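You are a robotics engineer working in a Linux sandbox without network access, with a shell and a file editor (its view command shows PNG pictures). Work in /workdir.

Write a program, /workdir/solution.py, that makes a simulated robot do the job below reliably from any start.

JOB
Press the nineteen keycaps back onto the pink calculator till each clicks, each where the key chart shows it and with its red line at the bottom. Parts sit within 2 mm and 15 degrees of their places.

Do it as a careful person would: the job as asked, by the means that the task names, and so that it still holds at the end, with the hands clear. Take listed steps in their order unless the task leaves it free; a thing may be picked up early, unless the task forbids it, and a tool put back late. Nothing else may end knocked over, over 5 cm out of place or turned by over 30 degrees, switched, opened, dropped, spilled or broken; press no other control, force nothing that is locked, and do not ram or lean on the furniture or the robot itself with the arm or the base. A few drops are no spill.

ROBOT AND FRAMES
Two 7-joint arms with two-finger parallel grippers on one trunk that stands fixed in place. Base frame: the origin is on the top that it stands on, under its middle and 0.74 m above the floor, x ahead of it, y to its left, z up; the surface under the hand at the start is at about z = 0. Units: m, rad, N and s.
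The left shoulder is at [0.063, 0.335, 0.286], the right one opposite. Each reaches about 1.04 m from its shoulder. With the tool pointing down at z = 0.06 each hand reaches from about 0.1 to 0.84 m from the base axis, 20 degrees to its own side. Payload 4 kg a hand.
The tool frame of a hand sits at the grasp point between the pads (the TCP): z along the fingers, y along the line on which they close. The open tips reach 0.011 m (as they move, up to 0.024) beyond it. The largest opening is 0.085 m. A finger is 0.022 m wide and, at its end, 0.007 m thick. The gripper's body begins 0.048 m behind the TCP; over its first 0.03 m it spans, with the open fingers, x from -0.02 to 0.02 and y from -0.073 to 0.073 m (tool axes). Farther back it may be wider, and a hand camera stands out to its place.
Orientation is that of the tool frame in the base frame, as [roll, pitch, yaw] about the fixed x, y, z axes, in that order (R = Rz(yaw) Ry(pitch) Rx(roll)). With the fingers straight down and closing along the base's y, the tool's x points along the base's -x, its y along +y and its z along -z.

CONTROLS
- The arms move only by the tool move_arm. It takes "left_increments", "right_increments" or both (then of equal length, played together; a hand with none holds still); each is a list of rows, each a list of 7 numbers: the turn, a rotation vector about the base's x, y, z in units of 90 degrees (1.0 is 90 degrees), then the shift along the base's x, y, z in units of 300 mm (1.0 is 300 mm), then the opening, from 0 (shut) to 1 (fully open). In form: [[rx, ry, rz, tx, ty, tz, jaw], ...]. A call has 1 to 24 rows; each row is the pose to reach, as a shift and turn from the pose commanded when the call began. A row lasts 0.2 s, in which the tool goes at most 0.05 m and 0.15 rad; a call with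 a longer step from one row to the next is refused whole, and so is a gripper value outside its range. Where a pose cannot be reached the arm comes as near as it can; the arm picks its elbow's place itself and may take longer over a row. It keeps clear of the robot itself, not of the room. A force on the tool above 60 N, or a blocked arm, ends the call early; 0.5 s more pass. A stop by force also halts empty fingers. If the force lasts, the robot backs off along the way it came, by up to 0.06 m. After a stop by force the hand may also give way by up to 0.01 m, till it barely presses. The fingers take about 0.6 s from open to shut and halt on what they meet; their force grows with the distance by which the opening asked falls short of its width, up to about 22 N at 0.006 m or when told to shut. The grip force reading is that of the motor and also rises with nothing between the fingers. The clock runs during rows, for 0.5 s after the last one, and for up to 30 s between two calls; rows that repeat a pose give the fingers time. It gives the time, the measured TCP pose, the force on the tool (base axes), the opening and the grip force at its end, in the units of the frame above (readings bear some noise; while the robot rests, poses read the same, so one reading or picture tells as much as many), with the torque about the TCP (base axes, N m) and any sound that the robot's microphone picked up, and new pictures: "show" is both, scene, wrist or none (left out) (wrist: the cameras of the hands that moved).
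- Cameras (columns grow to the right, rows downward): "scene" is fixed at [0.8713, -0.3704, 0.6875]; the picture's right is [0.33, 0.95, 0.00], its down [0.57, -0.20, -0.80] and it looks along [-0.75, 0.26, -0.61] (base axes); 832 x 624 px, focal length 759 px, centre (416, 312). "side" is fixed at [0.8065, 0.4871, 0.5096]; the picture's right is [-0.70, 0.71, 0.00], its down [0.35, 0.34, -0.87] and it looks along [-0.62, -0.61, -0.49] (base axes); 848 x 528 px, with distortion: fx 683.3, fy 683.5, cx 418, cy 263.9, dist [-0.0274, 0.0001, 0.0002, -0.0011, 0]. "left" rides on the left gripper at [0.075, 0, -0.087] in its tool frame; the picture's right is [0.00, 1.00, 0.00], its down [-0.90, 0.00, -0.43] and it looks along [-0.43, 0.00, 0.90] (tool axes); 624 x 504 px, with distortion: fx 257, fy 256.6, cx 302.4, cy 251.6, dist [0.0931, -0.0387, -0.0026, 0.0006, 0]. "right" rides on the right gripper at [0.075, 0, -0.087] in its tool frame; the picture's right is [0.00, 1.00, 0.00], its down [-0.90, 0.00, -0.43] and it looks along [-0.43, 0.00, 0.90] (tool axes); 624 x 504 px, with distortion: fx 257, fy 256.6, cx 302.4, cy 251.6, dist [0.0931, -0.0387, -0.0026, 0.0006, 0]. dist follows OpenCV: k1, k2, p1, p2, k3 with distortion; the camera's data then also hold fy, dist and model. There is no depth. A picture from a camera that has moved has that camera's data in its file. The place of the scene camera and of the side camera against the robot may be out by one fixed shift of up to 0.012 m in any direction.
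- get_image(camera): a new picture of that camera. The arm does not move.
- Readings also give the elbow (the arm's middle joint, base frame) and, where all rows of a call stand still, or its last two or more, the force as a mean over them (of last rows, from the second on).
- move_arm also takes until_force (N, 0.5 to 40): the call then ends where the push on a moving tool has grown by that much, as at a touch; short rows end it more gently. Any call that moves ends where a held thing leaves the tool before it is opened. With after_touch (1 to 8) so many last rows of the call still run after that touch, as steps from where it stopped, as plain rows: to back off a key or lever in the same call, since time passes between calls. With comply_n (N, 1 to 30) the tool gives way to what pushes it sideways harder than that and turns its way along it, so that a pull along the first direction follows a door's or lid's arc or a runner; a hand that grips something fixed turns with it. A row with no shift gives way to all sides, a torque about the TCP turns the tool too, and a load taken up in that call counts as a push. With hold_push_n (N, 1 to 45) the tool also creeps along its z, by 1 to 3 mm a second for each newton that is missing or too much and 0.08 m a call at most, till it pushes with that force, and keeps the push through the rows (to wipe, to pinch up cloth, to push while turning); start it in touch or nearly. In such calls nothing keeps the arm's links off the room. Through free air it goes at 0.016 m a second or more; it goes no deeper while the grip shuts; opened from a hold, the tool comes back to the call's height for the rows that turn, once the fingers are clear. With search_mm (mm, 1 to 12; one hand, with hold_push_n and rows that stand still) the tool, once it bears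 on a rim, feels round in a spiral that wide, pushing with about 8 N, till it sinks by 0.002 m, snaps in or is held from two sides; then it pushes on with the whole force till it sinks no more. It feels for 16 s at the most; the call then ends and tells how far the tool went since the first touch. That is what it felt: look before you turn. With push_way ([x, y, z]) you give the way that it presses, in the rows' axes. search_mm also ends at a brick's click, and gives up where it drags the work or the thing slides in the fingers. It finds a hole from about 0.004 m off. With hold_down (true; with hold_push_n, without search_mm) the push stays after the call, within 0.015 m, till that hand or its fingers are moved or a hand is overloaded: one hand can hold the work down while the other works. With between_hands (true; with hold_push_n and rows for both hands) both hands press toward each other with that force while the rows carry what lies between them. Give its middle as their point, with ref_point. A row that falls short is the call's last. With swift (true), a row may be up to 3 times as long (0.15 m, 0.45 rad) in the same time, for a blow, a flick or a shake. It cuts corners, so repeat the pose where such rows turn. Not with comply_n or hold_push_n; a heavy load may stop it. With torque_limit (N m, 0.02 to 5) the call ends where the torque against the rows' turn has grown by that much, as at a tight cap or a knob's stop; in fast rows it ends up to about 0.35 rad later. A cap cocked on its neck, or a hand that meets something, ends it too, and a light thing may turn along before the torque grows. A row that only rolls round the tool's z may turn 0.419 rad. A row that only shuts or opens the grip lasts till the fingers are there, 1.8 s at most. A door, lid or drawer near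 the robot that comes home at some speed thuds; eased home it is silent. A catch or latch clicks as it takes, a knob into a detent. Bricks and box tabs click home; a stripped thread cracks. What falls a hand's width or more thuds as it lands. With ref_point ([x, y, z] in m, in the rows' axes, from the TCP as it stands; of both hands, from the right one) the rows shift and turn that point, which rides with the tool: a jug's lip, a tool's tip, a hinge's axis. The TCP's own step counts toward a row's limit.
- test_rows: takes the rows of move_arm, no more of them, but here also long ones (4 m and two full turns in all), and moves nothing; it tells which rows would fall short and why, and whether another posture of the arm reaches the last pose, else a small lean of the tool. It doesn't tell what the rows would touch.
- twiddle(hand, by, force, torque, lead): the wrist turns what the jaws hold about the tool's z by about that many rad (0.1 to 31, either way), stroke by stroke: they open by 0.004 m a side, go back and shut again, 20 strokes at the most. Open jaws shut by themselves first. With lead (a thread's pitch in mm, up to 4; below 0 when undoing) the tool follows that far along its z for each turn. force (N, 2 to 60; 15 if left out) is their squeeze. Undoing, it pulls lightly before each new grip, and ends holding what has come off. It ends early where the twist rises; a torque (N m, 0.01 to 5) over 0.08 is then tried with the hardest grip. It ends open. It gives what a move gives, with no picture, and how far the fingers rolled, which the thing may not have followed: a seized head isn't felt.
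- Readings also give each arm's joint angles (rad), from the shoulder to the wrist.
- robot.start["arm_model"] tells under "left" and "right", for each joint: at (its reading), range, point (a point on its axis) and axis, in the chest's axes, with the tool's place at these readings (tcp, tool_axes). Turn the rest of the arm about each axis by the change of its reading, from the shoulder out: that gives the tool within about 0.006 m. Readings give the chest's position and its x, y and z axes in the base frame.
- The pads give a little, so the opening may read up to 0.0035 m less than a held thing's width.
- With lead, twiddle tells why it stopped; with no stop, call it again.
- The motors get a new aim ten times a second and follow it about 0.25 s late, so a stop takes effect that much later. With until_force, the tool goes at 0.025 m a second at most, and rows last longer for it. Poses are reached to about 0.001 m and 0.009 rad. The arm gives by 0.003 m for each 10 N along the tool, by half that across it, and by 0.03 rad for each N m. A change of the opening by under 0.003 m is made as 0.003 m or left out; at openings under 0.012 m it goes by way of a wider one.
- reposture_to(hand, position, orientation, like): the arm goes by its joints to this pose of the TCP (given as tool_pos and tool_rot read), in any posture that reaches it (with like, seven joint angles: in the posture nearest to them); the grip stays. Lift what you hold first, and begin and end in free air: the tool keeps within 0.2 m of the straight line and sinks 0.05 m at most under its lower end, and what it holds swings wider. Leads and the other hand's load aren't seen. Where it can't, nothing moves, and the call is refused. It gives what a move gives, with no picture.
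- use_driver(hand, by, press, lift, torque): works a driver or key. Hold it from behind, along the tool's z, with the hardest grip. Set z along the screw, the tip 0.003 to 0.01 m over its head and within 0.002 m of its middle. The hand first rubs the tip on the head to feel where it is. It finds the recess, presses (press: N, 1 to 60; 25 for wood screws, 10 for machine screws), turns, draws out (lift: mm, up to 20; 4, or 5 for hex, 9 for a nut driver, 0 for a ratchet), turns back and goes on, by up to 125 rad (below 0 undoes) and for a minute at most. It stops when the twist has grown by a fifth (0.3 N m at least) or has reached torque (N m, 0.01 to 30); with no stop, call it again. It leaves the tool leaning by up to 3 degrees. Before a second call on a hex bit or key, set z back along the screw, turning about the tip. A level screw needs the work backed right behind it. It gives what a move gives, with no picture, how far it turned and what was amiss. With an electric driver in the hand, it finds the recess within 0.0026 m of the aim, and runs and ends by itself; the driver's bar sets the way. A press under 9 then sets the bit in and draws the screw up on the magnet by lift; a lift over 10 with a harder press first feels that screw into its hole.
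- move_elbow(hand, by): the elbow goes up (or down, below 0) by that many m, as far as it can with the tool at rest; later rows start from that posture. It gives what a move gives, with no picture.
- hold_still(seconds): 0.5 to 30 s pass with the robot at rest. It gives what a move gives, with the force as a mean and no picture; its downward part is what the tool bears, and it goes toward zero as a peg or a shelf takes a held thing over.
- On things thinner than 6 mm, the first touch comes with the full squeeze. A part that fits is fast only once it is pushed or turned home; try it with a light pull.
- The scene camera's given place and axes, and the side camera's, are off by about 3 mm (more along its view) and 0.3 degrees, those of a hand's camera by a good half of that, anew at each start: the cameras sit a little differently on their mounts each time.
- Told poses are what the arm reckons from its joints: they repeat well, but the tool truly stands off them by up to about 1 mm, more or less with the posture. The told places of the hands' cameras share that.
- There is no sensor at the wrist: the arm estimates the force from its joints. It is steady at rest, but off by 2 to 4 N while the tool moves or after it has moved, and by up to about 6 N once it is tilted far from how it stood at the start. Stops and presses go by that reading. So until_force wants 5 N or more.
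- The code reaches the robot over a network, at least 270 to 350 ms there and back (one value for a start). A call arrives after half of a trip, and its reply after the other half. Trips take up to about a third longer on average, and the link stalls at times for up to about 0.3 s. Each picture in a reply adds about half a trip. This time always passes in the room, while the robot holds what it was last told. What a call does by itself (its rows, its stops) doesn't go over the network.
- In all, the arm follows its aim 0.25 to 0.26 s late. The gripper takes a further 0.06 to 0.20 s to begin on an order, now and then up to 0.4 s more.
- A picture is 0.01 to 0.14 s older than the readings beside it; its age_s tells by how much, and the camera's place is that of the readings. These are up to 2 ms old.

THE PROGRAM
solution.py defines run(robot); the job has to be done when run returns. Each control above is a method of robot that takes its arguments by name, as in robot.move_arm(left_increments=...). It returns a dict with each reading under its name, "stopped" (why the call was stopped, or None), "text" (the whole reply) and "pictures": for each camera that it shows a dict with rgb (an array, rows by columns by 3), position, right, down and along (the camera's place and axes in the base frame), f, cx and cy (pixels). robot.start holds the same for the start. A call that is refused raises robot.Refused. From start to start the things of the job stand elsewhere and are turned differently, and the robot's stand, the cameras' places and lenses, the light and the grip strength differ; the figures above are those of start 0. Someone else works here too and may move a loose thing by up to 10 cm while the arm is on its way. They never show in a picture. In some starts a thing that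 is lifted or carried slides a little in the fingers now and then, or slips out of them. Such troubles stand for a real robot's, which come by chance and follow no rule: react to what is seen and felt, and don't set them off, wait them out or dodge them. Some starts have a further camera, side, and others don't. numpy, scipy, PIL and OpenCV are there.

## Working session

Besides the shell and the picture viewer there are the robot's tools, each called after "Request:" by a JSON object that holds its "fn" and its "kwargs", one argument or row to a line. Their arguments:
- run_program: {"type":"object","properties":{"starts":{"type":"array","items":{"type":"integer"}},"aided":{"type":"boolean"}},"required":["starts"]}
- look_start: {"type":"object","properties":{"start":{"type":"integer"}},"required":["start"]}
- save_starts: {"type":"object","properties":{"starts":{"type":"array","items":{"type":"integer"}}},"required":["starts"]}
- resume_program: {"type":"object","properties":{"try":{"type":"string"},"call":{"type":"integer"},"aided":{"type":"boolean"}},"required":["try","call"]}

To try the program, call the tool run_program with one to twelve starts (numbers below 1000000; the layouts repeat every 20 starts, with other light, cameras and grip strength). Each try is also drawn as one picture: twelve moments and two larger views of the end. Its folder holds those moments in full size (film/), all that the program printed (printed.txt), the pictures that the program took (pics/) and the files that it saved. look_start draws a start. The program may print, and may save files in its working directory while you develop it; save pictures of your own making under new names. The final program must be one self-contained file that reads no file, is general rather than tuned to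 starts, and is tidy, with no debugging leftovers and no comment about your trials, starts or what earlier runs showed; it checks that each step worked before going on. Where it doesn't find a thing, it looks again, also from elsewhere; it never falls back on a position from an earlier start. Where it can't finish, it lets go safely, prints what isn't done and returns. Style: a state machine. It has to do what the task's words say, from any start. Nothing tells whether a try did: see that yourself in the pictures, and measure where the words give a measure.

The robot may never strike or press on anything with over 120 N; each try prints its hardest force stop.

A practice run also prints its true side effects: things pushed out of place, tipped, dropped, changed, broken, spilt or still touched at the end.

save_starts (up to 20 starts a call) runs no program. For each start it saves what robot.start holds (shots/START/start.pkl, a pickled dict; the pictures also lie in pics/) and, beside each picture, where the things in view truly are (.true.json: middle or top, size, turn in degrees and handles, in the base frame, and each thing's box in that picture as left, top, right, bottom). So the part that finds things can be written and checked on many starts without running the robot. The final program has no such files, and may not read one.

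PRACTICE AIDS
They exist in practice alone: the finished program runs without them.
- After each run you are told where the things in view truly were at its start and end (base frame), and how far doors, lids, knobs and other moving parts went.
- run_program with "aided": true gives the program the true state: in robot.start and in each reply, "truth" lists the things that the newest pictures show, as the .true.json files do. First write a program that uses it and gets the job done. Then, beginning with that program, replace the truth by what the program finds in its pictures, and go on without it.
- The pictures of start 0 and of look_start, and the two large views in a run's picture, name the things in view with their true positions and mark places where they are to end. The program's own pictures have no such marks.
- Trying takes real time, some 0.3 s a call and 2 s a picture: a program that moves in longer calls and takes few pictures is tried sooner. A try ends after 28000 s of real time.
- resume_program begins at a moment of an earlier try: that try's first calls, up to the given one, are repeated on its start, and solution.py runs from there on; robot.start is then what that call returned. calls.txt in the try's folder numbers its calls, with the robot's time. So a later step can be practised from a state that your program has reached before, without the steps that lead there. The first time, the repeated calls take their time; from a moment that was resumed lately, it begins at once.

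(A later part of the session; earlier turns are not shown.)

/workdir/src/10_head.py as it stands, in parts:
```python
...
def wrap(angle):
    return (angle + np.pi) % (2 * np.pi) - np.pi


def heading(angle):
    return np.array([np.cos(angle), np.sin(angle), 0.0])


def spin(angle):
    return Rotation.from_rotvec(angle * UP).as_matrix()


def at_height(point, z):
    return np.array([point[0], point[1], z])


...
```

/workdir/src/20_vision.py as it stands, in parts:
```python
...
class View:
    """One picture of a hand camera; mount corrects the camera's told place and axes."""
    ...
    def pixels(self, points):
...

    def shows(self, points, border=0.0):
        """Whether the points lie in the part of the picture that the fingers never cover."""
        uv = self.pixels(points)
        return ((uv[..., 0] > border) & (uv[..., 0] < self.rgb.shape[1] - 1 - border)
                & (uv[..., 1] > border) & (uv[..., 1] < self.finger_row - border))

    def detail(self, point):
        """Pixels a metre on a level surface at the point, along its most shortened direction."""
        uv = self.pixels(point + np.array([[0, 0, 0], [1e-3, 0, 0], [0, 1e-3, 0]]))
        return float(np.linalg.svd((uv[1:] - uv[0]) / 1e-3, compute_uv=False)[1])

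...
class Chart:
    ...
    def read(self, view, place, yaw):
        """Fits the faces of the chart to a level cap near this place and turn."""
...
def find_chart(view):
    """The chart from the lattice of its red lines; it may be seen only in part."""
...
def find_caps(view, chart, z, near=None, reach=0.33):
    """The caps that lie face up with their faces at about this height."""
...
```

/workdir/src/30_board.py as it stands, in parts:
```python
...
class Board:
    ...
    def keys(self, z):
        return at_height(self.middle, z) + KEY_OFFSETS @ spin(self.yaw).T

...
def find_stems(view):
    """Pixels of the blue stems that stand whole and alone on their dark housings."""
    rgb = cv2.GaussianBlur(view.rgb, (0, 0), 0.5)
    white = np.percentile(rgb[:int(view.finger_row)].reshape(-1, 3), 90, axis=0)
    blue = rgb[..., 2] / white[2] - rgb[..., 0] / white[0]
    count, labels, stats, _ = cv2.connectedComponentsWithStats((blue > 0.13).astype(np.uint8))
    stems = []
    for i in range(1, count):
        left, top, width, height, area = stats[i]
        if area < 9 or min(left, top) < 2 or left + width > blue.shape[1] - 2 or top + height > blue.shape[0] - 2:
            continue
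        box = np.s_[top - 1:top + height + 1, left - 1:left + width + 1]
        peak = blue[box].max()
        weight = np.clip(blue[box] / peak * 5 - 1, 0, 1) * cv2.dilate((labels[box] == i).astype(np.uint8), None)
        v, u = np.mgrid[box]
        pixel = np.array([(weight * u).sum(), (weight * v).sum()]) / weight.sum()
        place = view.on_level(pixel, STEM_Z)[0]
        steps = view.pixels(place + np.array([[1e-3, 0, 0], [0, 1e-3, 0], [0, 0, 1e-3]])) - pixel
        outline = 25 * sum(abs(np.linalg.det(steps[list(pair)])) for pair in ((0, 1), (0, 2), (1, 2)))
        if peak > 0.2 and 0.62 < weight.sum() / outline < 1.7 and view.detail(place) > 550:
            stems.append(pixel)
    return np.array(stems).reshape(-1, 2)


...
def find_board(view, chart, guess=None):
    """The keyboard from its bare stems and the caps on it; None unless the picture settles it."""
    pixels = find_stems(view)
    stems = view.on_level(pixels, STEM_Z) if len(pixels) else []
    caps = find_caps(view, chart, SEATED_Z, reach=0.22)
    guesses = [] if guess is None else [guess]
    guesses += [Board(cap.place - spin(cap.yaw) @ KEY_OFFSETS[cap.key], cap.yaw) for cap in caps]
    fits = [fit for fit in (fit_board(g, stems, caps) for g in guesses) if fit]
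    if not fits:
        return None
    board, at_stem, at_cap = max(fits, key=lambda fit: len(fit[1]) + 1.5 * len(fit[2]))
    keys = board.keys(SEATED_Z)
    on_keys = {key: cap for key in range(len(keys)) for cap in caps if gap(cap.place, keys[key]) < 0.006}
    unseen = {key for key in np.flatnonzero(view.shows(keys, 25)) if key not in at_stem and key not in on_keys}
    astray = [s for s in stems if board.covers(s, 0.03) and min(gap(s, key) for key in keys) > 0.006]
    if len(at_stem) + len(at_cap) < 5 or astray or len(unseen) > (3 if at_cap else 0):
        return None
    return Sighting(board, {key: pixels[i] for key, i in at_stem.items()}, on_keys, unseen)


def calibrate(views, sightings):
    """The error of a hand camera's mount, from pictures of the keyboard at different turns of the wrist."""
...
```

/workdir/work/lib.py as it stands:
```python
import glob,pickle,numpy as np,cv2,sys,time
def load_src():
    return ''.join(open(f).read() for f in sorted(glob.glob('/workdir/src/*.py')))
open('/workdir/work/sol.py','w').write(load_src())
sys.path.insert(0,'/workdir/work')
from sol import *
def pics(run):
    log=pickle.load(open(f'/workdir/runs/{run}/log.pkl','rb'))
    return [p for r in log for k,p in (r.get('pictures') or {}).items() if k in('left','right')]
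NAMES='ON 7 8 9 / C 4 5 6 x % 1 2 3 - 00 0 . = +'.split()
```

View /workdir/start0/pics/000_scene.png

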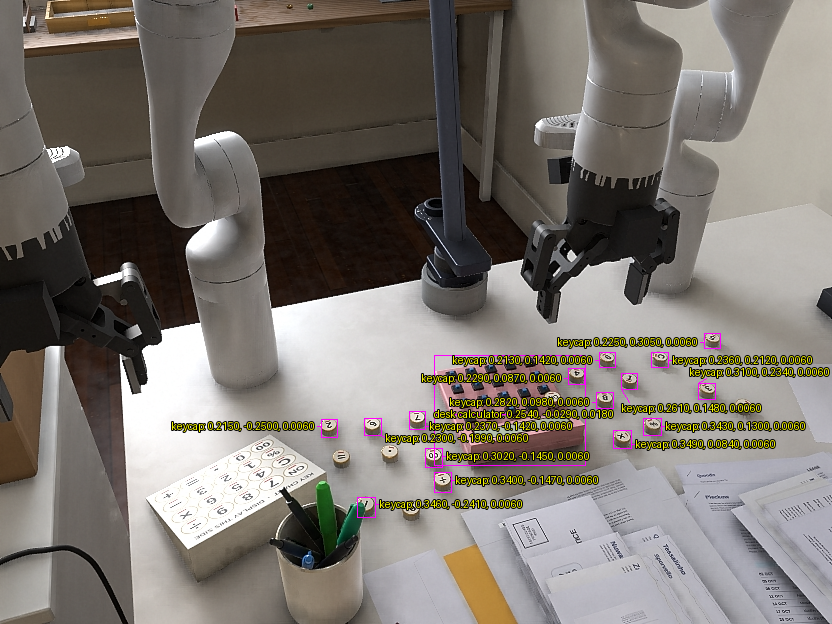

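```bash
cd /workdir; ls runs/003_start0 runs/003_start0/pics; cat runs/003_start0/printed.txt | cut -c1-260 | head -60; cat work/t6.py; python3 -c "
import pickle
t=pickle.load(open('work/truth.pkl','rb'));print(type(t)); 
k=list(t)[0] if isinstance(t,dict) else 0
print(str(t[k])[:1500])"
```

```text
runs/003_start0:
calls.txt
film
film.png
log.pkl
pics
printed.txt
solution.py

runs/003_start0/pics:
000_left.json
000_left.png
000_right.json
000_right.png
000_scene.json
000_scene.png
000_side.json
000_side.png
001_left.json
001_left.png
023_left.json
023_left.png
025_left.json
025_left.png
026_left.json
026_left.png
027_left.json
027_left.png
030_left.json
030_left.png
035_left.json
035_left.png
040_left.json
040_left.png
047_left.json
047_left.png
050_left.json
050_left.png
051_left.json
051_left.png
a left t=2.7 p=[0.1703 0.0905 0.0402] err=[0.3 0.5 0.2] F=[-1.6, -2.8, -1.5] T=[0.54, -0.08, 0.1] op=0.0199 gf=0.0 [-1.08, -1.43, -1.69] []
touch 0.028 left t=4.3 p=[0.1701 0.0903 0.0278] err=[ 0.1  0.3 -0.2] F=[-2.3, 0.5, 0.6] T=[-0.05, -0.36, 0.07] op=0.0199 gf=0.1 [-2.02, 0.56, -0.15] []
touch 0.026 left t=5.7 p=[0.1703 0.0903 0.0259] err=[ 0.3  0.3 -0.1] F=[-0.8, -0.1, 0.1] T=[0.13, -0.2, 0.07] op=0.0199 gf=0.1 [-0.91, -0.1, 0.04] []
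touch 0.025 left t=7.1 p=[0.1701 0.0902 0.0249] err=[ 0.1  0.2 -0.1] F=[-1.3, -0.1, -0.6] T=[0.18, -0.26, 0.09] op=0.0199 gf=0.1 [-1.31, -0.1, -0.65] []
touch 0.024 left t=8.5 p=[0.1702 0.0901 0.0243] err=[0.2 0.1 0.3] F=[-1.2, 0.4, 0.1] T=[0.02, -0.15, 0.0] op=0.0199 gf=0.2 [-1.25, 0.42, 0.22] []
touch 0.023 left t=9.9 p=[0.1702 0.0901 0.0243] err=[0.2 0.1 1.3] F=[-1.4, 0.8, 2.6] T=[0.01, -0.16, -0.01] op=0.0199 gf=0.0 [-1.53, 0.7, 2.7] []
touch 0.022 left t=11.3 p=[0.1702 0.0901 0.0243] err=[0.2 0.1 2.3] F=[-1.6, 1.0, 5.7] T=[0.04, -0.17, 0.0] op=0.0199 gf=0.1 [-1.63, 1.04, 5.73] []
touch 0.021 left t=12.7 p=[0.1702 0.0901 0.0243] err=[0.2 0.1 3.3] F=[-1.8, 1.5, 8.9] T=[0.02, -0.16, 0.01] op=0.0199 gf=0.1 [-1.78, 1.4, 8.79] []
touch 0.02 left t=14.1 p=[0.1702 0.09   0.0243] err=[0.2 0.  4.3] F=[-1.9, 1.8, 11.8] T=[0.03, -0.16, 0.0] op=0.0199 gf=0.5 [-1.92, 1.64, 11.81] []
touch shut 0.028 left t=17.0 p=[0.1696 0.0902 0.028 ] err=[-0.4  0.2  0. ] F=[-0.7, -2.1, -0.2] T=[0.32, -0.1, 0.14] op=0.0 gf=18.1 [-0.35, -1.74, -0.48] []
touch shut 0.026 left t=18.4 p=[0.1704 0.0899 0.0263] err=[ 0.4 -0.1  0.3] F=[-0.2, -0.1, -1.3] T=[0.01, 0.04, 0.06] op=0.0 gf=18.4 [-0.15, -0.13, -1.42] []
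touch shut 0.025 left t=19.8 p=[0.1704 0.0896 0.0252] err=[ 0.4 -0.4  0.2] F=[-1.1, -0.2, -2.3] T=[0.08, -0.17, 0.07] op=0.0 gf=18.0 [-1.06, -0.15, -2.38] []
touch shut 0.024 left t=21.2 p=[0.1704 0.09   0.0242] err=[0.4 0.  0.2] F=[1.5, 0.2, -0.3] T=[0.02, 0.11, 0.13] op=0.0 gf=18.1 [1.56, 0.15, -0.32] []
touch shut 0.023 left t=22.6 p=[0.1706 0.0897 0.0239] err=[ 0.6 -0.3  0.9] F=[0.3, -0.8, 2.5] T=[0.03, -0.15, 0.11] op=0.0 gf=17.4 [0.12, -0.48, 2.29] []
touch shut 0.022 left t=24.0 p=[0.1706 0.0897 0.0239] err=[ 0.6 -0.3  1.9] F=[2.1, -0.3, 6.2] T=[0.03, -0.18, 0.11] op=0.0 gf=17.7 [2.13, -0.36, 6.2] []
touch shut 0.021 left t=25.4 p=[0.1706 0.0897 0.0239] err=[ 0.6 -0.3  2.9] F=[2.0, -0.1, 9.2] T=[0.06, -0.16, 0.12] op=0.0 gf=17.7 [2.07, -0.01, 9.32] []
above left t=28.9 p=[0.2293 0.0871 0.045 ] err=[0.1 0.5 0. ] F=[-1.3, -0.3, -0.9] T=[-0.04, 0.01, 0.06] op=0.034 gf=0.0 [-0.94, -0.44, -1.22] []
down left t=30.5 p=[0.2295 0.0869 0.0306] err=[0.3 0.3 0.1] F=[0.1, -0.8, 0.1] T=[0.07, 0.21, 0.15] op=0.034 gf=0.1 [0.17, -0.75, -0.57] []
shut left t=32.2 p=[0.2296 0.0869 0.0308] err=[0.4 0.3 0.3] F=[0.2, -1.0, 0.1] T=[0.09, 0.22, 0.14] op=0.0199 gf=22.5 [0.14, -0.93, 0.11] []
up left t=34.0 p=[0.2296 0.0865 0.0801] err=[ 0.4 -0.1  0.1] F=[0.2, 1.2, -1.0] T=[-0.16, 0.12, -0.05] op=0.0199 gf=21.8 [-0.54, 0.88, -0.48] []
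over left t=36.0 p=[ 0.2478 -0.0011  0.08  ] err=[0.1 0.4 0. ] F=[1.6, -2.3, -0.7] T=[0.26, 0.33, 0.06] op=0.0199 gf=21.6 [1.21, -2.1, -0.84] []
over left t=37.4 p=[ 0.2477 -0.0013  0.0602] err=[0.  0.2 0.2] F=[-1.8, -0.4, -2.1] T=[0.16, -0.17, 0.05] op=0.0199 gf=21.9 [-1.31, -0.59, -2.45] []
push 0.057 left t=38.9 p=[ 0.2481 -0.0015  0.057 ] err=[ 0.4 -0.   0. ] F=[-0.6, -0.6, -0.8] T=[0.12, -0.13, 0.16] op=0.0199 gf=21.3 [-0.59, -0.65, -0.92] []
push 0.056 left t=40.3 p=[ 0.248  -0.0014  0.0558] err=[ 0.3  0.1 -0.2] F=[-2.2, -0.4, -0.4] T=[0.1, -0.34, 0.11] op=0.0199 gf=21.7 [-2.05, -0.6, -0.55] []
push 0.055 left t=41.7 p=[ 0.248  -0.0016  0.0549] err=[ 0.3 -0.1 -0.1] F=[-1.3, -2.2, -1.2] T=[0.35, -0.26, 0.14] op=0.0199 gf=21.6 [-1.32, -1.89, -1.16] []
push 0.054 left t=43.1 p=[ 0.2483 -0.0014  0.054 ] err=[0.6 0.1 0. ] F=[0.1, -0.9, -1.8] T=[0.13, -0.01, 0.11] op=0.0199 gf=21.7 [0.04, -0.92, -1.63] []
push 0.053 left t=44.7 p=[ 0.2482 -0.0017  0.053 ] err=[ 0.5 -0.2  0. ] F=[0.0, 0.7, -1.1] T=[-0.07, -0.11, 0.04] op=0.0199 gf=21.7 [0.0, 0.66, -0.94] []
push 0.052 left t=46.1 p=[ 0.2483 -0.0015  0.052 ] err=[ 0.6 -0.   0. ] F=[0.7, 0.1, -2.9] T=[0.05, 0.02, 0.05] op=0.0199 gf=21.9 [0.62, 0.2, -2.59] []
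push 0.051 left t=47.5 p=[ 0.2484 -0.0016  0.0519] err=[ 0.7 -0.1  0.9] F=[0.5, 0.4, 0.6] T=[-0.07, 0.08, 0.07] op=0.0199 gf=21.5 [0.53, 0.62, 0.42] []
push 0.05 left t=48.9 p=[ 0.2483 -0.0016  0.0518] err=[ 0.6 -0.1  1.8] F=[1.1, 0.6, 3.1] T=[0.0, 0.02, 0.07] op=0.0199 gf=21.9 [1.12, 0.65, 3.11] []
push 0.049 left t=50.5 p=[ 0.2484 -0.0017  0.0517] err=[ 0.7 -0.2  2.7] F=[-0.2, 1.4, 5.8] T=[0.0, 0.06, 0.06] op=0.0199 gf=21.8 [-0.23, 1.4, 5.69] []
push 0.048 left t=51.9 p=[ 0.2481 -0.0016  0.0507] err=[ 0.4 -0.1  2.7] F=[1.2, 1.2, 7.0] T=[0.08, 0.03, 0.1] op=0.0199 gf=21.9 [1.01, 1.14, 6.98] ['heard: snap']
push 0.047 left t=53.3 p=[ 0.2481 -0.0016  0.0507] err=[ 0.4 -0.1  3.7] F=[0.9, 1.2, 9.1] T=[0.11, 0.02, 0.11] op=0.0199 gf=22.2 [0.95, 1.21, 8.91] []
push 0.046 left t=54.7 p=[ 0.2481 -0.0015  0.0506] err=[ 0.4 -0.   4.6] F=[0.5, 1.8, 11.6] T=[0.09, 0.03, 0.11] op=0.0199 gf=21.1 [0.62, 1.78, 11.61] []
push 0.045 left t=56.1 p=[ 0.2481 -0.0016  0.0506] err=[ 0.4 -0.1  5.6] F=[0.2, 2.3, 14.0] T=[0.11, 0.03, 0.11] op=0.0199 gf=21.7 [0.35, 2.3, 13.98] []
push 0.044 left t=57.5 p=[ 0.2481 -0.0016  0.0506] err=[ 0.4 -0.1  6.6] F=[0.2, 2.8, 16.4] T=[0.14, 0.06, 0.11] op=0.0199 gf=21.6 [0.15, 2.7, 16.29] []
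rel left t=59.1 p=[ 0.2476 -0.0013  0.0508] err=[-0.1  0.2 -0.2] F=[1.0, -0.7, 0.1] T=[0.0, -0.09, 0.11] op=0.0199 gf=20.9 [1.2, -0.71, 0.27] []
open left t=60.7 p=[ 0.2476 -0.0012  0.0507] err=[-0.1  0.3 -0.3] F=[-0.1, -1.1, 0.0] T=[0.15, -0.01, 0.04] op=0.0256 gf=0.0 [0.06, -1.01, -0.04] []
up left t=62.2 p=[ 0.2478 -0.0015  0.0803] err=[ 0.1 -0.   0.3] F=[0.4, -0.8, -2.5] T=[0.17, 0.14, -0.11] op=0.0256 gf=0.1 [-0.38, -0.6, -1.3] []
from lib import *
ims=[]
for run,s in (('006_start11',11),('006_start5',5),('006_start15',15),('002_start0',0),('003_start0',0)):
    V=[View(p) for p in pics(run)]
    cs=[c for c in map(find_chart,V) if c and c.whole]
    if cs: ch=max(cs,key=lambda c:c.detail)
    S=[];b=None
    for i,v in enumerate(V):
        t=time.time();g=find_board(v,ch,b);pk=find_pink(v);S.append(g)
        if g: b=g.board
        print(run[4:],i,None if pk is None else pk[:2].round(3),len(find_stems(v)),g and ((g.board.middle[:2]*1e3).round(1),round(np.degrees(g.board.yaw),1),len(g.stems),list(g.caps),[int(k) for k in g.unseen]),round(time.time()-t,2))
    if run.startswith('006'):
        idx=[i for i in (11,12,13) if S[i]]
        m=calibrate([V[i] for i in idx],[S[i] for i in idx]);print('mount',m if m is None else (m*1e3).round(2))
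        for i in range(7,14):
            V[i].remount(m);g=find_board(V[i],ch,b)
            if g: print('   ',(g.board.middle[:2]*1e3).round(1),round(np.degrees(g.board.yaw),2),[(g.board.local(c.place)-KEY_OFFSETS[k])[:2].round(4)*1e3 for k,c in g.caps.items()],[round(np.degrees(c.yaw-g.board.yaw),1) for c in g.caps.values()])
        t=time.time();P=find_standing(V[:3]);print('stereo',len(P),P[:,2].max(),time.time()-t)
        im=np.zeros((600,600,3),'u1')
        for p in P[np.argsort(P[:,2])]:
            cv2.circle(im,(int(-p[1]*1000),int(650-p[0]*1000)),2,cv2.applyColorMap(np.uint8([[min(255,p[2]/0.2*255)]]),cv2.COLORMAP_JET)[0,0].tolist(),-1)
        for c in find_caps(V[0],ch,0.011): cv2.circle(im,(int(-c.place[1]*1000),int(650-c.place[0]*1000)),10,(255,255,255))
        ims.append(im)
cv2.imwrite('work/a.png',np.hstack(ims))
<class 'dict'>
(array([[ 2.37e-01, -1.42e-01, -1.01e+02],
       [ 2.82e-01,  9.80e-02, -1.13e+02],
       [ 2.13e-01,  1.42e-01, -7.40e+01],
       [ 3.40e-01, -1.47e-01, -9.30e+01],
       [ 2.36e-01,  2.12e-01, -4.10e+01],
       [ 2.29e-01,  8.70e-02, -1.15e+02],
       [ 2.25e-01,  3.05e-01, -1.47e+02],
       [ 2.30e-01, -1.99e-01, -5.50e+01],
       [ 3.49e-01,  8.40e-02, -1.78e+02],
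       [ 3.43e-01,  1.30e-01, -8.40e+01],
       [ 2.61e-01,  1.48e-01,  4.40e+01],
       [ 2.15e-01, -2.50e-01, -8.70e+01],
       [ 3.10e-01,  2.34e-01, -8.10e+01],
       [ 3.46e-01, -2.41e-01, -3.30e+01],
       [ 3.02e-01, -1.45e-01, -1.03e+02]]), {'name': 'desk calculator', 'centre': [0.254, -0.029, 0.018], 'size': [0.148, 0.16, 0.036], 'yaw': -95.0, 'tilt': 0, 'foot_top_z': [0.0, 0.036], 'box': [210, -44, 372, 163]})
```

```bash
cd /workdir; python3 -c "
import pickle,numpy as np
s=pickle.load(open('shots/3/start.pkl','rb'))
print([k for k in s])
for j in s['arm_model']['left']['joints'] if 'joints' in s['arm_model']['left'] else [s['arm_model']['left']]: print(j)
for i in range(20):
    s=pickle.load(open(f'shots/{i}/start.pkl','rb'))
    print(i,s['left_tool_pos'],s['left_tool_rot'],s['right_tool_pos'],s['right_tool_rot'],s['chest position'],list(s['pictures']))
"; cat runs/003_start0/calls.txt | head -8 | cut -c1-200
```

```text
['stopped', 'text', 'time', 'left_tool_pos', 'left_tool_rot', 'left_force', 'left_ft_torque', 'left_opening', 'left_grip_force', 'left_joint angles', 'left_elbow', 'right_tool_pos', 'right_tool_rot', 'right_force', 'right_ft_torque', 'right_opening', 'right_grip_force', 'right_joint angles', 'right_elbow', 'chest position', 'chest axes', 'pictures', 'arm_model']
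{'at': [0.71942, 0.3653, -0.07871, 1.56957, 0.03054, 1.20812, 2.33839], 'range': [[-3.05433, 3.05433], [-2.19911, 2.19911], [-3.05433, 3.05433], [0.03491, 2.53073], [-3.05433, 3.05433], [-2.04204, 2.04204], [-3.05433, 3.05433]], 'point': [[0.06, 0.33, -0.1283], [0.0635, 0.334, 0.0], [0.1243, 0.2893, 0.1965], [0.1763, 0.2353, 0.3932], [0.307, 0.0906, 0.3194], [0.3756, 0.0192, 0.2818], [0.3755, 0.0191, 0.1144]], 'axis': [[0.0, 0.0, -1.0], [0.659, 0.7522, 0.0], [0.2687, -0.2354, 0.934], [0.7121, 0.7015, -0.0281], [0.6489, -0.673, -0.355], [0.72, 0.694, 0.0005], [0.0002, 0.0004, -1.0]], 'slides': [False, False, False, False, False, False, False], 'tcp': [0.3755, 0.0192, -0.0277], 'tool_axes': [[-1.0, 0.0007, -0.0002], [0.0007, 1.0, 0.0004], [0.0002, 0.0004, -1.0]]}
0 [0.3761, -0.0136, 0.2592] [-3.14, 0.0, -3.141] [0.3954, -0.4742, 0.2988] [3.141, 0.0, 3.142] [0.0, 0.0001, 0.2861] ['scene', 'right', 'left', 'side']
1 [0.543, 0.0234, 0.3031] [-3.14, 0.002, 3.14] [0.4581, -0.4454, 0.3346] [-3.142, 0.002, -3.141] [0.0, -0.0002, 0.2857] ['scene', 'right', 'left', 'side']
2 [0.3752, 0.0161, 0.2781] [3.14, 0.002, 3.14] [0.4583, -0.4284, 0.2836] [3.14, 0.002, 3.14] [-0.0001, -0.0001, 0.286] ['scene', 'right', 'left', 'side']
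3 [0.3754, 0.0192, 0.2581] [-3.141, 0.0, 3.14] [0.4796, -0.4711, 0.3059] [-3.141, 0.0, -3.142] [-0.0001, -0.0, 0.2858] ['scene', 'right', 'left', 'side']
4 [0.541, 0.0545, 0.3431] [-3.142, 0.0, 3.14] [0.4386, -0.4905, 0.3072] [-3.141, 0.0, 3.142] [0.0, 0.0001, 0.2857] ['scene', 'right', 'left', 'side']
5 [0.374, -0.0383, 0.2514] [3.141, 0.0, 3.14] [0.4237, -0.4731, 0.2689] [-3.142, 0.0, 3.14] [0.0, 0.0, 0.2855] ['scene', 'right', 'left', 'side']
6 [0.3763, -0.0093, 0.3421] [3.14, 0.003, -3.134] [0.395, -0.4864, 0.3492] [3.142, 0.0, 3.141] [0.0, 0.0001, 0.2858] ['scene', 'right', 'left', 'side']
7 [0.3762, -0.0196, 0.2689] [3.141, 0.0, -3.142] [0.3977, -0.3708, 0.3483] [-3.14, 0.0, 3.14] [-0.0001, 0.0001, 0.2858] ['scene', 'right', 'left', 'side']
8 [0.5394, -0.0657, 0.2857] [3.141, 0.0, -3.141] [0.4317, -0.5822, 0.2888] [-3.141, 0.0, -3.141] [-0.0001, 0.0001, 0.2858] ['scene', 'right', 'left', 'side']
9 [0.5433, 0.0175, 0.2875] [-3.142, 0.0, 3.141] [0.5174, -0.4151, 0.2693] [-3.141, 0.003, -3.141] [0.0001, 0.0, 0.2859] ['scene', 'right', 'left', 'side']
10 [0.4554, 0.0603, 0.2554] [-3.14, 0.0, 3.14] [0.4905, -0.3907, 0.244] [-3.142, 0.0, -3.141] [-0.0001, 0.0001, 0.2858] ['scene', 'right', 'left', 'side']
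11 [0.5429, 0.002, 0.2883] [3.141, -0.002, -3.141] [0.4831, -0.546, 0.2475] [-3.142, 0.0, -3.142] [0.0, -0.0001, 0.2859] ['scene', 'right', 'left', 'side']
12 [0.3745, -0.0333, 0.3341] [-3.14, 0.0, -3.141] [0.4725, -0.5856, 0.2682] [-3.141, 0.0, -3.141] [-0.0, 0.0, 0.2857] ['scene', 'right', 'left', 'side']
13 [0.5418, 0.0416, 0.2857] [3.141, 0.0, -3.141] [0.4281, -0.3344, 0.2528] [-3.142, 0.0, -3.141] [0.0001, -0.0001, 0.2859] ['scene', 'right', 'left', 'side']
14 [0.543, 0.0015, 0.2926] [-3.14, 0.0, 3.14] [0.4823, -0.5463, 0.2588] [-3.14, 0.0, 3.14] [-0.0001, 0.0001, 0.2858] ['scene', 'right', 'left', 'side']
15 [0.3746, -0.0346, 0.2743] [3.141, 0.0, -3.141] [0.3888, -0.4237, 0.304] [-3.14, 0.002, 3.141] [-0.0001, -0.0001, 0.2859] ['scene', 'right', 'left', 'side']
16 [0.5418, 0.0327, 0.3367] [-3.14, -0.002, -3.141] [0.4434, -0.4409, 0.3058] [3.142, 0.0, 3.14] [-0.0001, -0.0001, 0.2857] ['scene', 'right', 'left', 'side']
17 [0.3761, -0.0119, 0.2622] [-3.141, 0.0, -3.141] [0.4219, -0.4636, 0.2565] [-3.141, 0.0, -3.142] [0.0001, -0.0001, 0.2857] ['scene', 'right', 'left', 'side']
18 [0.5413, 0.0471, 0.3305] [3.142, 0.0, -3.141] [0.4801, -0.4029, 0.2585] [3.14, 0.0, 3.14] [0.0001, 0.0, 0.2858] ['scene', 'right', 'left', 'side']
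19 [0.3757, 0.0071, 0.2452] [3.141, 0.0, 3.14] [0.4424, -0.4842, 0.3033] [-3.141, 0.0, 3.14] [0.0, 0.0003, 0.2858] ['scene', 'right', 'left', 'side']
1 2.7 s move_arm
2 4.3 s move_arm
3 5.7 s move_arm
4 7.1 s move_arm
5 8.5 s move_arm
6 9.9 s move_arm
7 11.3 s move_arm
8 12.7 s move_arm
```

View /workdir/runs/003_start0/pics/026_left.png

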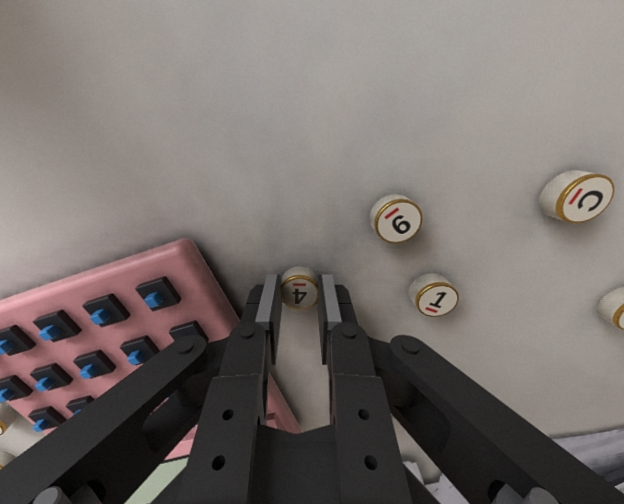

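```bash
cd /workdir; cat runs/003_start0/pics/026_left.json; echo
python3 - <<'E'
import re
s=open('src/20_vision.py').read()
old=s[s.index('    def shows(self'):s.index('    def detail(self')]
new='''    def shows(self, points, border=0.0):
        """Whether the points lie in the picture, clear of fingers that are at most half open."""
        uv = self.pixels(points)
        aside, below = np.moveaxis((uv - self.centre) / self.focal, -1, 0)
        fingers = np.interp(np.abs(aside) - border / self.focal[0], [0.29, 0.44, 1.2], [0.05, 0.28, 0.7])
        return ((uv[..., 0] > border) & (uv[..., 0] < self.rgb.shape[1] - 1 - border)
                & (uv[..., 1] > border) & (below < fingers - border / self.focal[1]))

'''
s=s.replace(old,new)
open('src/20_vision.py','w').write(s)
s=open('src/30_board.py').read()
s=s.replace("if peak > 0.2 and 0.62 < weight.sum() / outline < 1.7 and view.detail(place) > 550:","if peak > 0.2 and 0.62 < weight.sum() / outline < 1.7 and view.detail(place) > 550 and view.shows(place):")
s=s.replace("caps = find_caps(view, chart, SEATED_Z, reach=0.22)","caps = [cap for cap in find_caps(view, chart, SEATED_Z, reach=0.22) if view.shows(cap.place, 8)]")
open('src/30_board.py','w').write(s)
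E
cat > src/40_arms.py <<'E'
# ---------------------------------------------------------------------------------------------
# The arms
# ---------------------------------------------------------------------------------------------

FULL_OPENING = 0.085
TIP_REACH = 0.0243             # the finger tips beyond the TCP, when nearly shut
WRIST_BACK = 0.3338            # the wrist's centre behind the finger tips
WRIST_RANGE = (0.258, 0.715)   # its distance from the shoulder
ROW_SHIFT, ROW_TURN, CALL_ROWS = 0.045, 0.14, 22


@dataclass
class Pose:
    """Fingers down: the point between their tips, their turn, and their lean about the closing line.

    At yaw 0 the camera is on the robot's side; a lean above 0 raises the camera.
    """
    tip: np.ndarray
    yaw: float
    lean: float = 0.0

    @property
    def axes(self):
        c, s = np.cos(self.lean), np.sin(self.lean)
        return spin(self.yaw) @ np.array([[-c, 0, -s], [0, 1, 0], [s, 0, -c]])

    @property
    def tcp(self):
        return self.tip - TIP_REACH * self.axes[:, 2]

    def shifted(self, shift):
        return Pose(self.tip + shift, self.yaw, self.lean)

    def at(self, z):
        return Pose(at_height(self.tip, z), self.yaw, self.lean)


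class Arm:
    """One arm, moved by absolute poses."""

    def __init__(self, robot, name):
        self.robot, self.name = robot, name
        self.reply = robot.start
        model = robot.start["arm_model"][name]
        self.shoulder = np.array(robot.start["chest position"]) + model["point"][1] @ np.array(robot.start["chest axes"])
        self.side = np.sign(self.shoulder[1])
        self.mount = np.zeros(6)
        self.jaw = self.opening
        self.aim = self.tool

    @property
    def tool(self):
        """The measured place and axes of the TCP."""
        return (np.array(self.reply[f"{self.name}_tool_pos"]),
                Rotation.from_euler("xyz", self.reply[f"{self.name}_tool_rot"]).as_matrix())

    @property
    def pose(self):
        place, axes = self.tool
        return Pose(place + TIP_REACH * axes[:, 2], np.arctan2(-axes[0, 1], axes[1, 1]), np.arctan2(axes[2, 0], -axes[2, 2]))

    @property
    def opening(self):
        return self.reply[f"{self.name}_opening"]

    @property
    def view(self):
        return View(self.reply["pictures"][self.name], self.mount)

    def polar(self, pose):
        """A pose as seen from the shoulder: distance, bearing, height, the wrist's twist, lean."""
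        x, y, _ = pose.tip - self.shoulder
        bearing = np.arctan2(y, x)
        return np.array([np.hypot(x, y), bearing, pose.tip[2], (pose.yaw - bearing) % (2 * np.pi), pose.lean])

    def reaches(self, pose):
        wrist = pose.tip - WRIST_BACK * pose.axes[:, 2] - self.shoulder
        twist = (pose.yaw - np.arctan2(wrist[1], wrist[0])) % (2 * np.pi)
        return (WRIST_RANGE[0] < np.linalg.norm(wrist) < WRIST_RANGE[1] and np.hypot(*wrist[:2]) > 0.2
                and abs(twist - np.pi) < np.pi - 0.5)

    def sweep(self, start, end):
        """Poses a row apart along an arc round the shoulder, on which the wrist stays in its range."""
        a, b = self.polar(start), self.polar(end)
        change = b - a
        shift = np.linalg.norm([change[0], change[1] * max(a[0], b[0]), change[2]]) + TIP_REACH * abs(change[4])
        count = int(max(shift / ROW_SHIFT, np.hypot(change[1] + change[3], change[4]) / ROW_TURN)) + 1
        return [Pose(at_height(self.shoulder + distance * heading(bearing), z), twist + bearing, lean)
                for distance, bearing, z, twist, lean in np.linspace(a, b, count + 1)[1:]]

    def path(self, stops, start=None):
        poses = []
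        for stop in stops:
            poses += self.sweep(poses[-1] if poses else start or self.pose, stop)
        return poses

    def rows(self, poses):
        place, axes = self.aim
        return {f"{self.name}_increments": [
            [*(Rotation.from_matrix(pose.axes @ axes.T).as_rotvec() / (np.pi / 2)).tolist(),
             *((pose.tcp - place) / 0.3).tolist(), float(min(self.jaw / FULL_OPENING, 1.0))] for pose in poses]}

    def play(self, poses, look=False, **options):
        """Plays poses as rows; tells whether they ran to their end."""
        for first in range(0, len(poses), CALL_ROWS):
            part = poses[first:first + CALL_ROWS]
            if look and first + CALL_ROWS >= len(poses):
                part, options = part + part[-1:], {**options, "show": "wrist"}
            self.reply = self.robot.move_arm(**self.rows(part), **options)
            self.aim = part[-1].tcp, part[-1].axes
            if self.reply["stopped"] or "out of reach" in self.reply["text"]:
                self.aim = self.tool
                return False
        return True

    def move(self, *stops, jaw=None, look=False, **options):
        self.jaw = self.jaw if jaw is None else jaw
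        return self.play(self.path(stops), look, **options)
E
cat > work/exp1.py <<'E'

def run(robot):
    L, R = Arm(robot,'left'), Arm(robot,'right')
    def st(tag,a=None):
        a=a or L; p=a.pose
        print(tag,(p.tip*1e3).round(1),round(p.yaw,3),a.reply[a.name+'_force'],a.opening,a.reply['stopped'] or '', 'SNAP' if 'snap' in a.reply['text'] else '')
    R.move(Pose(np.array([0.29,-0.38,0.16]),0.6),jaw=0.03,look=True)
    chart=find_chart(R.view); print('chart',chart and chart.whole)
    R.move(Pose(np.array([0.4,-0.55,0.33]),0.3))
    V,S=[],[];b=None
    for yaw in (0,1.5,3.0):
        L.move(Pose(np.array([0.23,-0.02,0.075])+0.04*heading(yaw),yaw),jaw=0.03,look=True)
        s=find_board(L.view,chart,b)
        if s: V.append(L.view);S.append(s);b=s.board
    L.mount=calibrate(V,S);print(len(V),L.mount)
    L.move(Pose(np.array([0.28,0.1,0.075]),1.0),look=True)
    caps=find_caps(L.view,chart,CAP_HEIGHT); print([(c.key,c.place.round(3)) for c in caps])
    def pick(cap,yaw,depth):
        for i in range(3):
            L.move(Pose(at_height(cap.place,0.045),yaw),jaw=0.03,look=True)
            c=[c for c in find_caps(L.view,chart,CAP_HEIGHT) if c.key==cap.key][0]
            moved=gap(c.place,cap.place);cap=c
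            if moved<0.01: break
        p=Pose(at_height(cap.place,CAP_HEIGHT-depth),yaw)
        L.move(p.at(0.02),p); L.move(p,p,p,jaw=0); st('grip')
        z=L.pose.tip[2]
        L.move(p.at(0.06))
        return cap,CAP_HEIGHT-z
    cap=min(caps,key=lambda c:gap(c.place,[0.28,0.1]))
    cap,depth=pick(cap,1.5,0.006)
    key=12
    for dx,dy,dyaw in [(0,0,0),(0,0,0),(.5,0,0),(1,0,0),(1.5,0,0),(2,0,0),(2.5,0,0),(-1,0,0),(-1.5,0,0),(-2,0,0),(0,1,0),(0,1.5,0),(0,2,0),(0,-1,0),(0,-1.5,0),(0,-2,0),(1,1,0),(0,0,5),(0,0,10),(0,0,15),(0,0,25),(0,0,45),(0,0,0)]:
        yaw=1.5+wrap(b.yaw-cap.yaw)
        L.move(Pose(at_height(b.keys(0)[key],0.052),yaw),look=True)
        p=L.pose; v=L.view
        s=find_board(v,chart,b)
        if not s: print('no board');continue
        b=s.board
        h=find_caps(v,chart,p.tip[2]+depth,near=p.tip,reach=0.006)
        if not h: print('no held');break
        h=h[0]
        turn=wrap(b.yaw-h.yaw)+np.radians(dyaw)
        tip=b.keys(0)[key]+spin(b.yaw)@np.array([dx,dy,0])*1e-3-spin(turn)@(h.place-p.tip)
        q=Pose(at_height(tip,0.0335-depth),p.yaw+turn)
        L.move(q.at(0.039-depth),q.at(0.039-depth)); e0=L.pose.tip-q.tip
        L.move(q.at(0.037-depth),q.at(0.035-depth),q,q); e=L.pose.tip-q.tip
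        print((dx,dy,dyaw),'board',(b.middle[:2]*1e3).round(1),round(np.degrees(b.yaw),1),len(s.stems),'held',((h.place-p.tip)@p.axes*1e3).round(2)[:2],round(np.degrees(h.yaw-p.yaw),1),round(h.fit,2),'e0',(e0@spin(b.yaw)*1e3).round(1)[:2],'e',(e@spin(b.yaw)*1e3).round(1),L.reply['left_force'],L.reply['stopped'] or '','SNAP' if 'snap' in L.reply['text'] else '')
        L.move(q.at(0.045))
E
cat src/*.py work/exp1.py > solution.py; python3 -c "import solution"
```

```text
{"position": [0.1616, 0.1182, 0.118], "right": [0.4196, 0.9077, -0.0021], "down": [0.8205, -0.3783, 0.4285], "along": [0.3882, -0.1815, -0.9036], "f": 257.0, "cx": 302.4, "cy": 251.6, "fy": 256.6, "dist": [0.0931, -0.0387, -0.0026, 0.0006, 0], "model": "radial", "age_s": 0.047}
```

Request:
{"fn": "run_program", "kwargs": {
  "starts": [0]
}}

```text
start 0: the program crashed; ended at 7 s after 3 calls; force stops 0; side effects: none; picture: runs/007_start0/film.png
truly, at the start (base frame, m): desk calculator middle [0.254, -0.029, 0.018], turned -95.0 degrees; keycap middle [0.237, -0.142, 0.006], turned -101.0 degrees; keycap middle [0.282, 0.098, 0.006], turned -113.0 degrees; keycap middle [0.213, 0.142, 0.006], turned -74.0 degrees; keycap middle [0.34, -0.147, 0.006], turned -93.0 degrees; keycap middle [0.236, 0.212, 0.006], turned -41.0 degrees; keycap middle [0.229, 0.087, 0.006], turned -115.0 degrees; keycap middle [0.225, 0.305, 0.006], turned -147.0 degrees; keycap middle [0.23, -0.199, 0.006], turned -55.0 degrees; keycap middle [0.349, 0.084, 0.006], turned -178.0 degrees; keycap middle [0.343, 0.13, 0.006], turned -84.0 degrees; keycap middle [0.261, 0.148, 0.006], turned 44.0 degrees; keycap middle [0.215, -0.25, 0.006], turned -87.0 degrees; keycap middle [0.31, 0.234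, 0.006], turned -81.0 degrees; keycap middle [0.346, -0.241, 0.006], turned -33.0 degrees; keycap middle [0.302, -0.145, 0.006], turned -103.0 degrees
truly, at the end (base frame, m): desk calculator middle [0.254, -0.029, 0.018], turned -95.0 degrees; keycap middle [0.237, -0.142, 0.006], turned -101.0 degrees; keycap middle [0.282, 0.098, 0.006], turned -113.0 degrees; keycap middle [0.213, 0.142, 0.006], turned -74.0 degrees; keycap middle [0.34, -0.147, 0.006], turned -93.0 degrees; keycap middle [0.236, 0.212, 0.006], turned -41.0 degrees; keycap middle [0.229, 0.087, 0.006], turned -115.0 degrees; keycap middle [0.225, 0.305, 0.006], turned -147.0 degrees; keycap middle [0.23, -0.199, 0.006], turned -55.0 degrees; keycap middle [0.349, 0.084, 0.006], turned -178.0 degrees; keycap middle [0.343, 0.13, 0.006], turned -84.0 degrees; keycap middle [0.261, 0.148, 0.006], turned 44.0 degrees; keycap middle [0.215, -0.25, 0.006], turned -87.0 degrees; keycap middle [0.31, 0.234, 0.006], turned -81.0 degrees; keycap middle [0.346, -0.241, 0.006], turned -33.0 degrees; keycap middle [0.302, -0.145, 0.006], turned -103.0 degrees
chart False
Traceback (most recent call last):
  File "solution.py", line 662, in run
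    s=find_board(L.view,chart,b)
  File "solution.py", line 458, in find_board
    caps = [cap for cap in find_caps(view, chart, SEATED_Z, reach=0.22) if view.shows(cap.place, 8)]
                           ~~~~~~~~~^^^^^^^^^^^^^^^^^^^^^^^^^^^^^^^^^^^
  File "solution.py", line 352, in find_caps
    cap = chart.read(view, place, yaw)
  File "solution.py", line 226, in read
    bases, inverses = self.bank(detail)
                      ~~~~~~~~~^^^^^^^^
  File "solution.py", line 220, in bank
    self.banks[level] = bases, np.linalg.pinv(bases)
                               ~~~~~~~~~~~~~~^^^^^^^
ValueError: not enough values to unpack (expected 2, got 1)
```

View /workdir/runs/007_start0/pics/001_right.png

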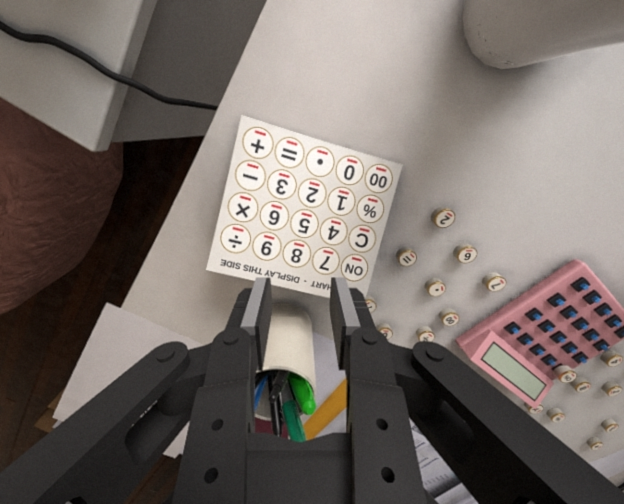

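```bash
cd /workdir; sed -i 's/np.array(\[0.29,-0.38,0.16\]),0.6/np.array([0.33,-0.38,0.18]),0.6/' work/exp1.py; cat src/*.py work/exp1.py > solution.py
```

```text
(no output)
```

Request:
{"fn": "run_program", "kwargs": {
  "starts": [0]
}}

```text
start 0: the program ran to its end; ended at 149 s after 102 calls; force stops 0; side effects: keycap is still touched; picture: runs/008_start0/film.png
truly, at the start (base frame, m): desk calculator middle [0.254, -0.029, 0.018], turned -95.0 degrees; keycap middle [0.237, -0.142, 0.006], turned -101.0 degrees; keycap middle [0.282, 0.098, 0.006], turned -113.0 degrees; keycap middle [0.213, 0.142, 0.006], turned -74.0 degrees; keycap middle [0.34, -0.147, 0.006], turned -93.0 degrees; keycap middle [0.236, 0.212, 0.006], turned -41.0 degrees; keycap middle [0.229, 0.087, 0.006], turned -115.0 degrees; keycap middle [0.225, 0.305, 0.006], turned -147.0 degrees; keycap middle [0.23, -0.199, 0.006], turned -55.0 degrees; keycap middle [0.349, 0.084, 0.006], turned -178.0 degrees; keycap middle [0.343, 0.13, 0.006], turned -84.0 degrees; keycap middle [0.261, 0.148, 0.006], turned 44.0 degrees; keycap middle [0.215, -0.25, 0.006], turned -87.0 degrees; keycap middle [0.31, 0.234, 0.006], turned -81.0 degrees; keycap middle [0.346, -0.241, 0.006], turned -33.0 degrees; keycap middle [0.302, -0.145, 0.006], turned -103.0 degrees
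truly, at the end (base frame, m): desk calculator middle [0.252, -0.027, 0.018], turned -96.0 degrees; keycap middle [0.237, -0.142, 0.006], turned -101.0 degrees; keycap middle [0.217, -0.022, 0.046], turned -97.0 degrees; keycap middle [0.213, 0.142, 0.006], turned -74.0 degrees; keycap middle [0.34, -0.147, 0.006], turned -93.0 degrees; keycap middle [0.236, 0.212, 0.006], turned -41.0 degrees; keycap middle [0.229, 0.087, 0.006], turned -115.0 degrees; keycap middle [0.225, 0.305, 0.006], turned -147.0 degrees; keycap middle [0.23, -0.199, 0.006], turned -55.0 degrees; keycap middle [0.349, 0.084, 0.006], turned -178.0 degrees; keycap middle [0.343, 0.13, 0.006], turned -84.0 degrees; keycap middle [0.261, 0.148, 0.006], turned 44.0 degrees; keycap middle [0.215, -0.25, 0.006], turned -87.0 degrees; keycap middle [0.31, 0.234, 0.006], turned -81.0 degrees; keycap middle [0.346, -0.241, 0.006], turned -33.0 degrees; keycap middle [0.302, -0.145, 0.006], turned -103.0 degrees
3 -1.17] -106.8 0.86 e0 [0.1 0.2] e [0.2 0.5 0.1] [-1.0, -1.5, -1.4]  
(1, 0, 0) board [234.  -26.7] -5.3 12 held [ 0.05 -1.26] -107.0 0.86 e0 [0.5 0.1] e [ 0.1 -0.   0.2] [-1.2, -0.1, -0.5]  
(1.5, 0, 0) board [234.3 -26.9] -5.3 12 held [ 0.16 -0.99] -107.0 0.86 e0 [-0.   0.2] e [-0.4 -0.4  0.7] [-1.9, -0.8, 0.7]  
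(2, 0, 0) board [234.6 -26.8] -5.3 12 held [-0.12 -1.42] -107.0 0.86 e0 [0.2 0. ] e [-0.1  0.1  1.3] [-4.2, -0.1, 0.3]  
(2.5, 0, 0) board [234.4 -26.9] -5.3 12 held [ 0.05 -1.24] -106.8 0.86 e0 [0.9 0.3] e [0.7 0.1 2.1] [0.6, -0.8, 2.2]  
(-1, 0, 0) board [234.5 -26.9] -5.3 12 held [ 0.27 -1.37] -106.8 0.86 e0 [0.4 0.1] e [ 0.6 -0.   0.5] [0.7, -2.2, 0.0]  
(-1.5, 0, 0) board [234.  -26.8] -5.3 12 held [-0.25 -1.15] -106.7 0.86 e0 [0.1 0.2] e [ 0.6 -0.4  0.9] [-0.9, -0.5, 0.2]  
(-2, 0, 0) board [233.6 -27. ] -5.2 12 held [ 0.06 -1.36] -106.5 0.85 e0 [ 0.5 -0.1] e [ 0.9 -0.3  0.4] [0.5, -0.4, 1.4]  
(0, 1, 0) board [231.9 -26.7] -5.3 12 held [-0.02 -1.36] -106.9 0.86 e0 [ 0.2 -0. ] e [ 0.2 -0.4  0.5] [-2.1, -1.4, -0.4]  
(0, 1.5, 0) board [231.7 -26.4] -5.5 12 held [-0.13 -1.09] -106.6 0.86 e0 [ 0.4 -0.2] e [ 0.3 -0.6  0.5] [-2.0, -0.2, -1.3]  
(0, 2, 0) board [231.8 -26. ] -5.6 12 held [-0.02 -1.08] -106.6 0.86 e0 [-0.   0.2] e [ 0.3 -0.3  0.8] [-3.5, -3.4, 2.0]  
(0, -1, 0) board [232.  -24.7] -6.0 12 held [-0.14 -1.41] -106.6 0.86 e0 [0.8 0.3] e [ 0.4  0.7 -0. ] [0.4, -0.7, 1.0]  
(0, -1.5, 0) board [232.1 -25.1] -5.9 12 held [ 0.24 -1.33] -106.6 0.86 e0 [0.3 0.3] e [0.4 0.4 0.9] [-0.1, -1.6, 2.0]  
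(0, -2, 0) board [232.  -25.7] -5.7 12 held [-0.13 -1.24] -106.7 0.85 e0 [0.  0.1] e [0.3 0.4 1.4] [-0.2, 1.8, 1.7]  
(1, 1, 0) board [232.  -25.7] -5.7 12 held [-0.16 -1.28] -106.7 0.85 e0 [0.3 0.3] e [ 0.1 -0.1 -0.1] [-1.4, 0.7, -0.1]  
(0, 0, 5) board [232.7 -25.3] -5.9 12 held [ 0.28 -1.33] -106.7 0.86 e0 [0.6 0.5] e [ 0.3  0.1 -0.1] [-0.6, -0.6, -1.2]  
(0, 0, 10) board [232.5 -24.9] -6.0 12 held [ 0.01 -1.35] -106.6 0.86 e0 [1.  0.4] e [0.4 0.4 0.2] [0.5, 0.1, -2.0]  
(0, 0, 15) board [232.5 -24.8] -6.1 12 held [ 0.01 -1.11] -106.3 0.85 e0 [0.4 0.8] e [0.2 0.2 0.7] [-0.8, -1.0, -0.2]  
(0, 0, 25) board [232.5 -25. ] -6.1 12 held [ 0.26 -1.04] -106.4 0.86 e0 [0.5 0.6] e [-0.1  0.1  0.7] [-1.7, -0.3, 0.9]  
(0, 0, 45) board [232.5 -24.9] -6.1 12 held [-0.1 -1.1] -106.1 0.85 e0 [0.3 0.2] e [0.2 0.5 0.9] [-2.3, 1.4, 1.7]  
(0, 0, 0) board [232.6 -24.8] -6.1 12 held [-0.04 -1.38] -106.1 0.85 e0 [-0.2  0.6] e [-0.2  0.3  0.1] [1.6, 0.4, -2.2]
```

```bash
cd /workdir; head -12 runs/008_start0/printed.txt; ls runs/008_start0/pics | tail -3
```

```text
chart True
1 [-1.73110000e-07  1.06834767e-04 -2.24118018e-04  2.50870340e-04
  1.03327401e-03  4.81441743e-04]
[(3, array([0.214, 0.14 , 0.011])), (6, array([0.23 , 0.085, 0.011])), (5, array([0.237, 0.209, 0.011])), (9, array([0.35 , 0.083, 0.011])), (2, array([0.283, 0.097, 0.011])), (11, array([0.263, 0.146, 0.011])), (19, array([0.352, 0.258, 0.011]))]
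grip [283.7  97.9   5. ] 1.498 [-0.4, -1.3, -1.0] 0.0199  
(0, 0, 0) board [233.7 -26.8] -5.3 12 held [-0.18 -1.29] -107.0 0.87 e0 [0.2 0.2] e [-0.1  0.3 -0.4] [0.5, -1.1, -1.2]  
(0, 0, 0) board [233.5 -26.7] -5.4 12 held [-0.03 -1.18] -106.8 0.86 e0 [0.2 0.8] e [ 0.6  0.3 -0.2] [-0.2, -1.1, -1.2]  
(0.5, 0, 0) board [233.7 -26.4] -5.4 12 held [-0.43 -1.17] -106.8 0.86 e0 [0.1 0.2] e [0.2 0.5 0.1] [-1.0, -1.5, -1.4]  
(1, 0, 0) board [234.  -26.7] -5.3 12 held [ 0.05 -1.26] -107.0 0.86 e0 [0.5 0.1] e [ 0.1 -0.   0.2] [-1.2, -0.1, -0.5]  
(1.5, 0, 0) board [234.3 -26.9] -5.3 12 held [ 0.16 -0.99] -107.0 0.86 e0 [-0.   0.2] e [-0.4 -0.4  0.7] [-1.9, -0.8, 0.7]  
(2, 0, 0) board [234.6 -26.8] -5.3 12 held [-0.12 -1.42] -107.0 0.86 e0 [0.2 0. ] e [-0.1  0.1  1.3] [-4.2, -0.1, 0.3]  
(2.5, 0, 0) board [234.4 -26.9] -5.3 12 held [ 0.05 -1.24] -106.8 0.86 e0 [0.9 0.3] e [0.7 0.1 2.1] [0.6, -0.8, 2.2]  
118_left.png
123_left.json
123_left.png
```

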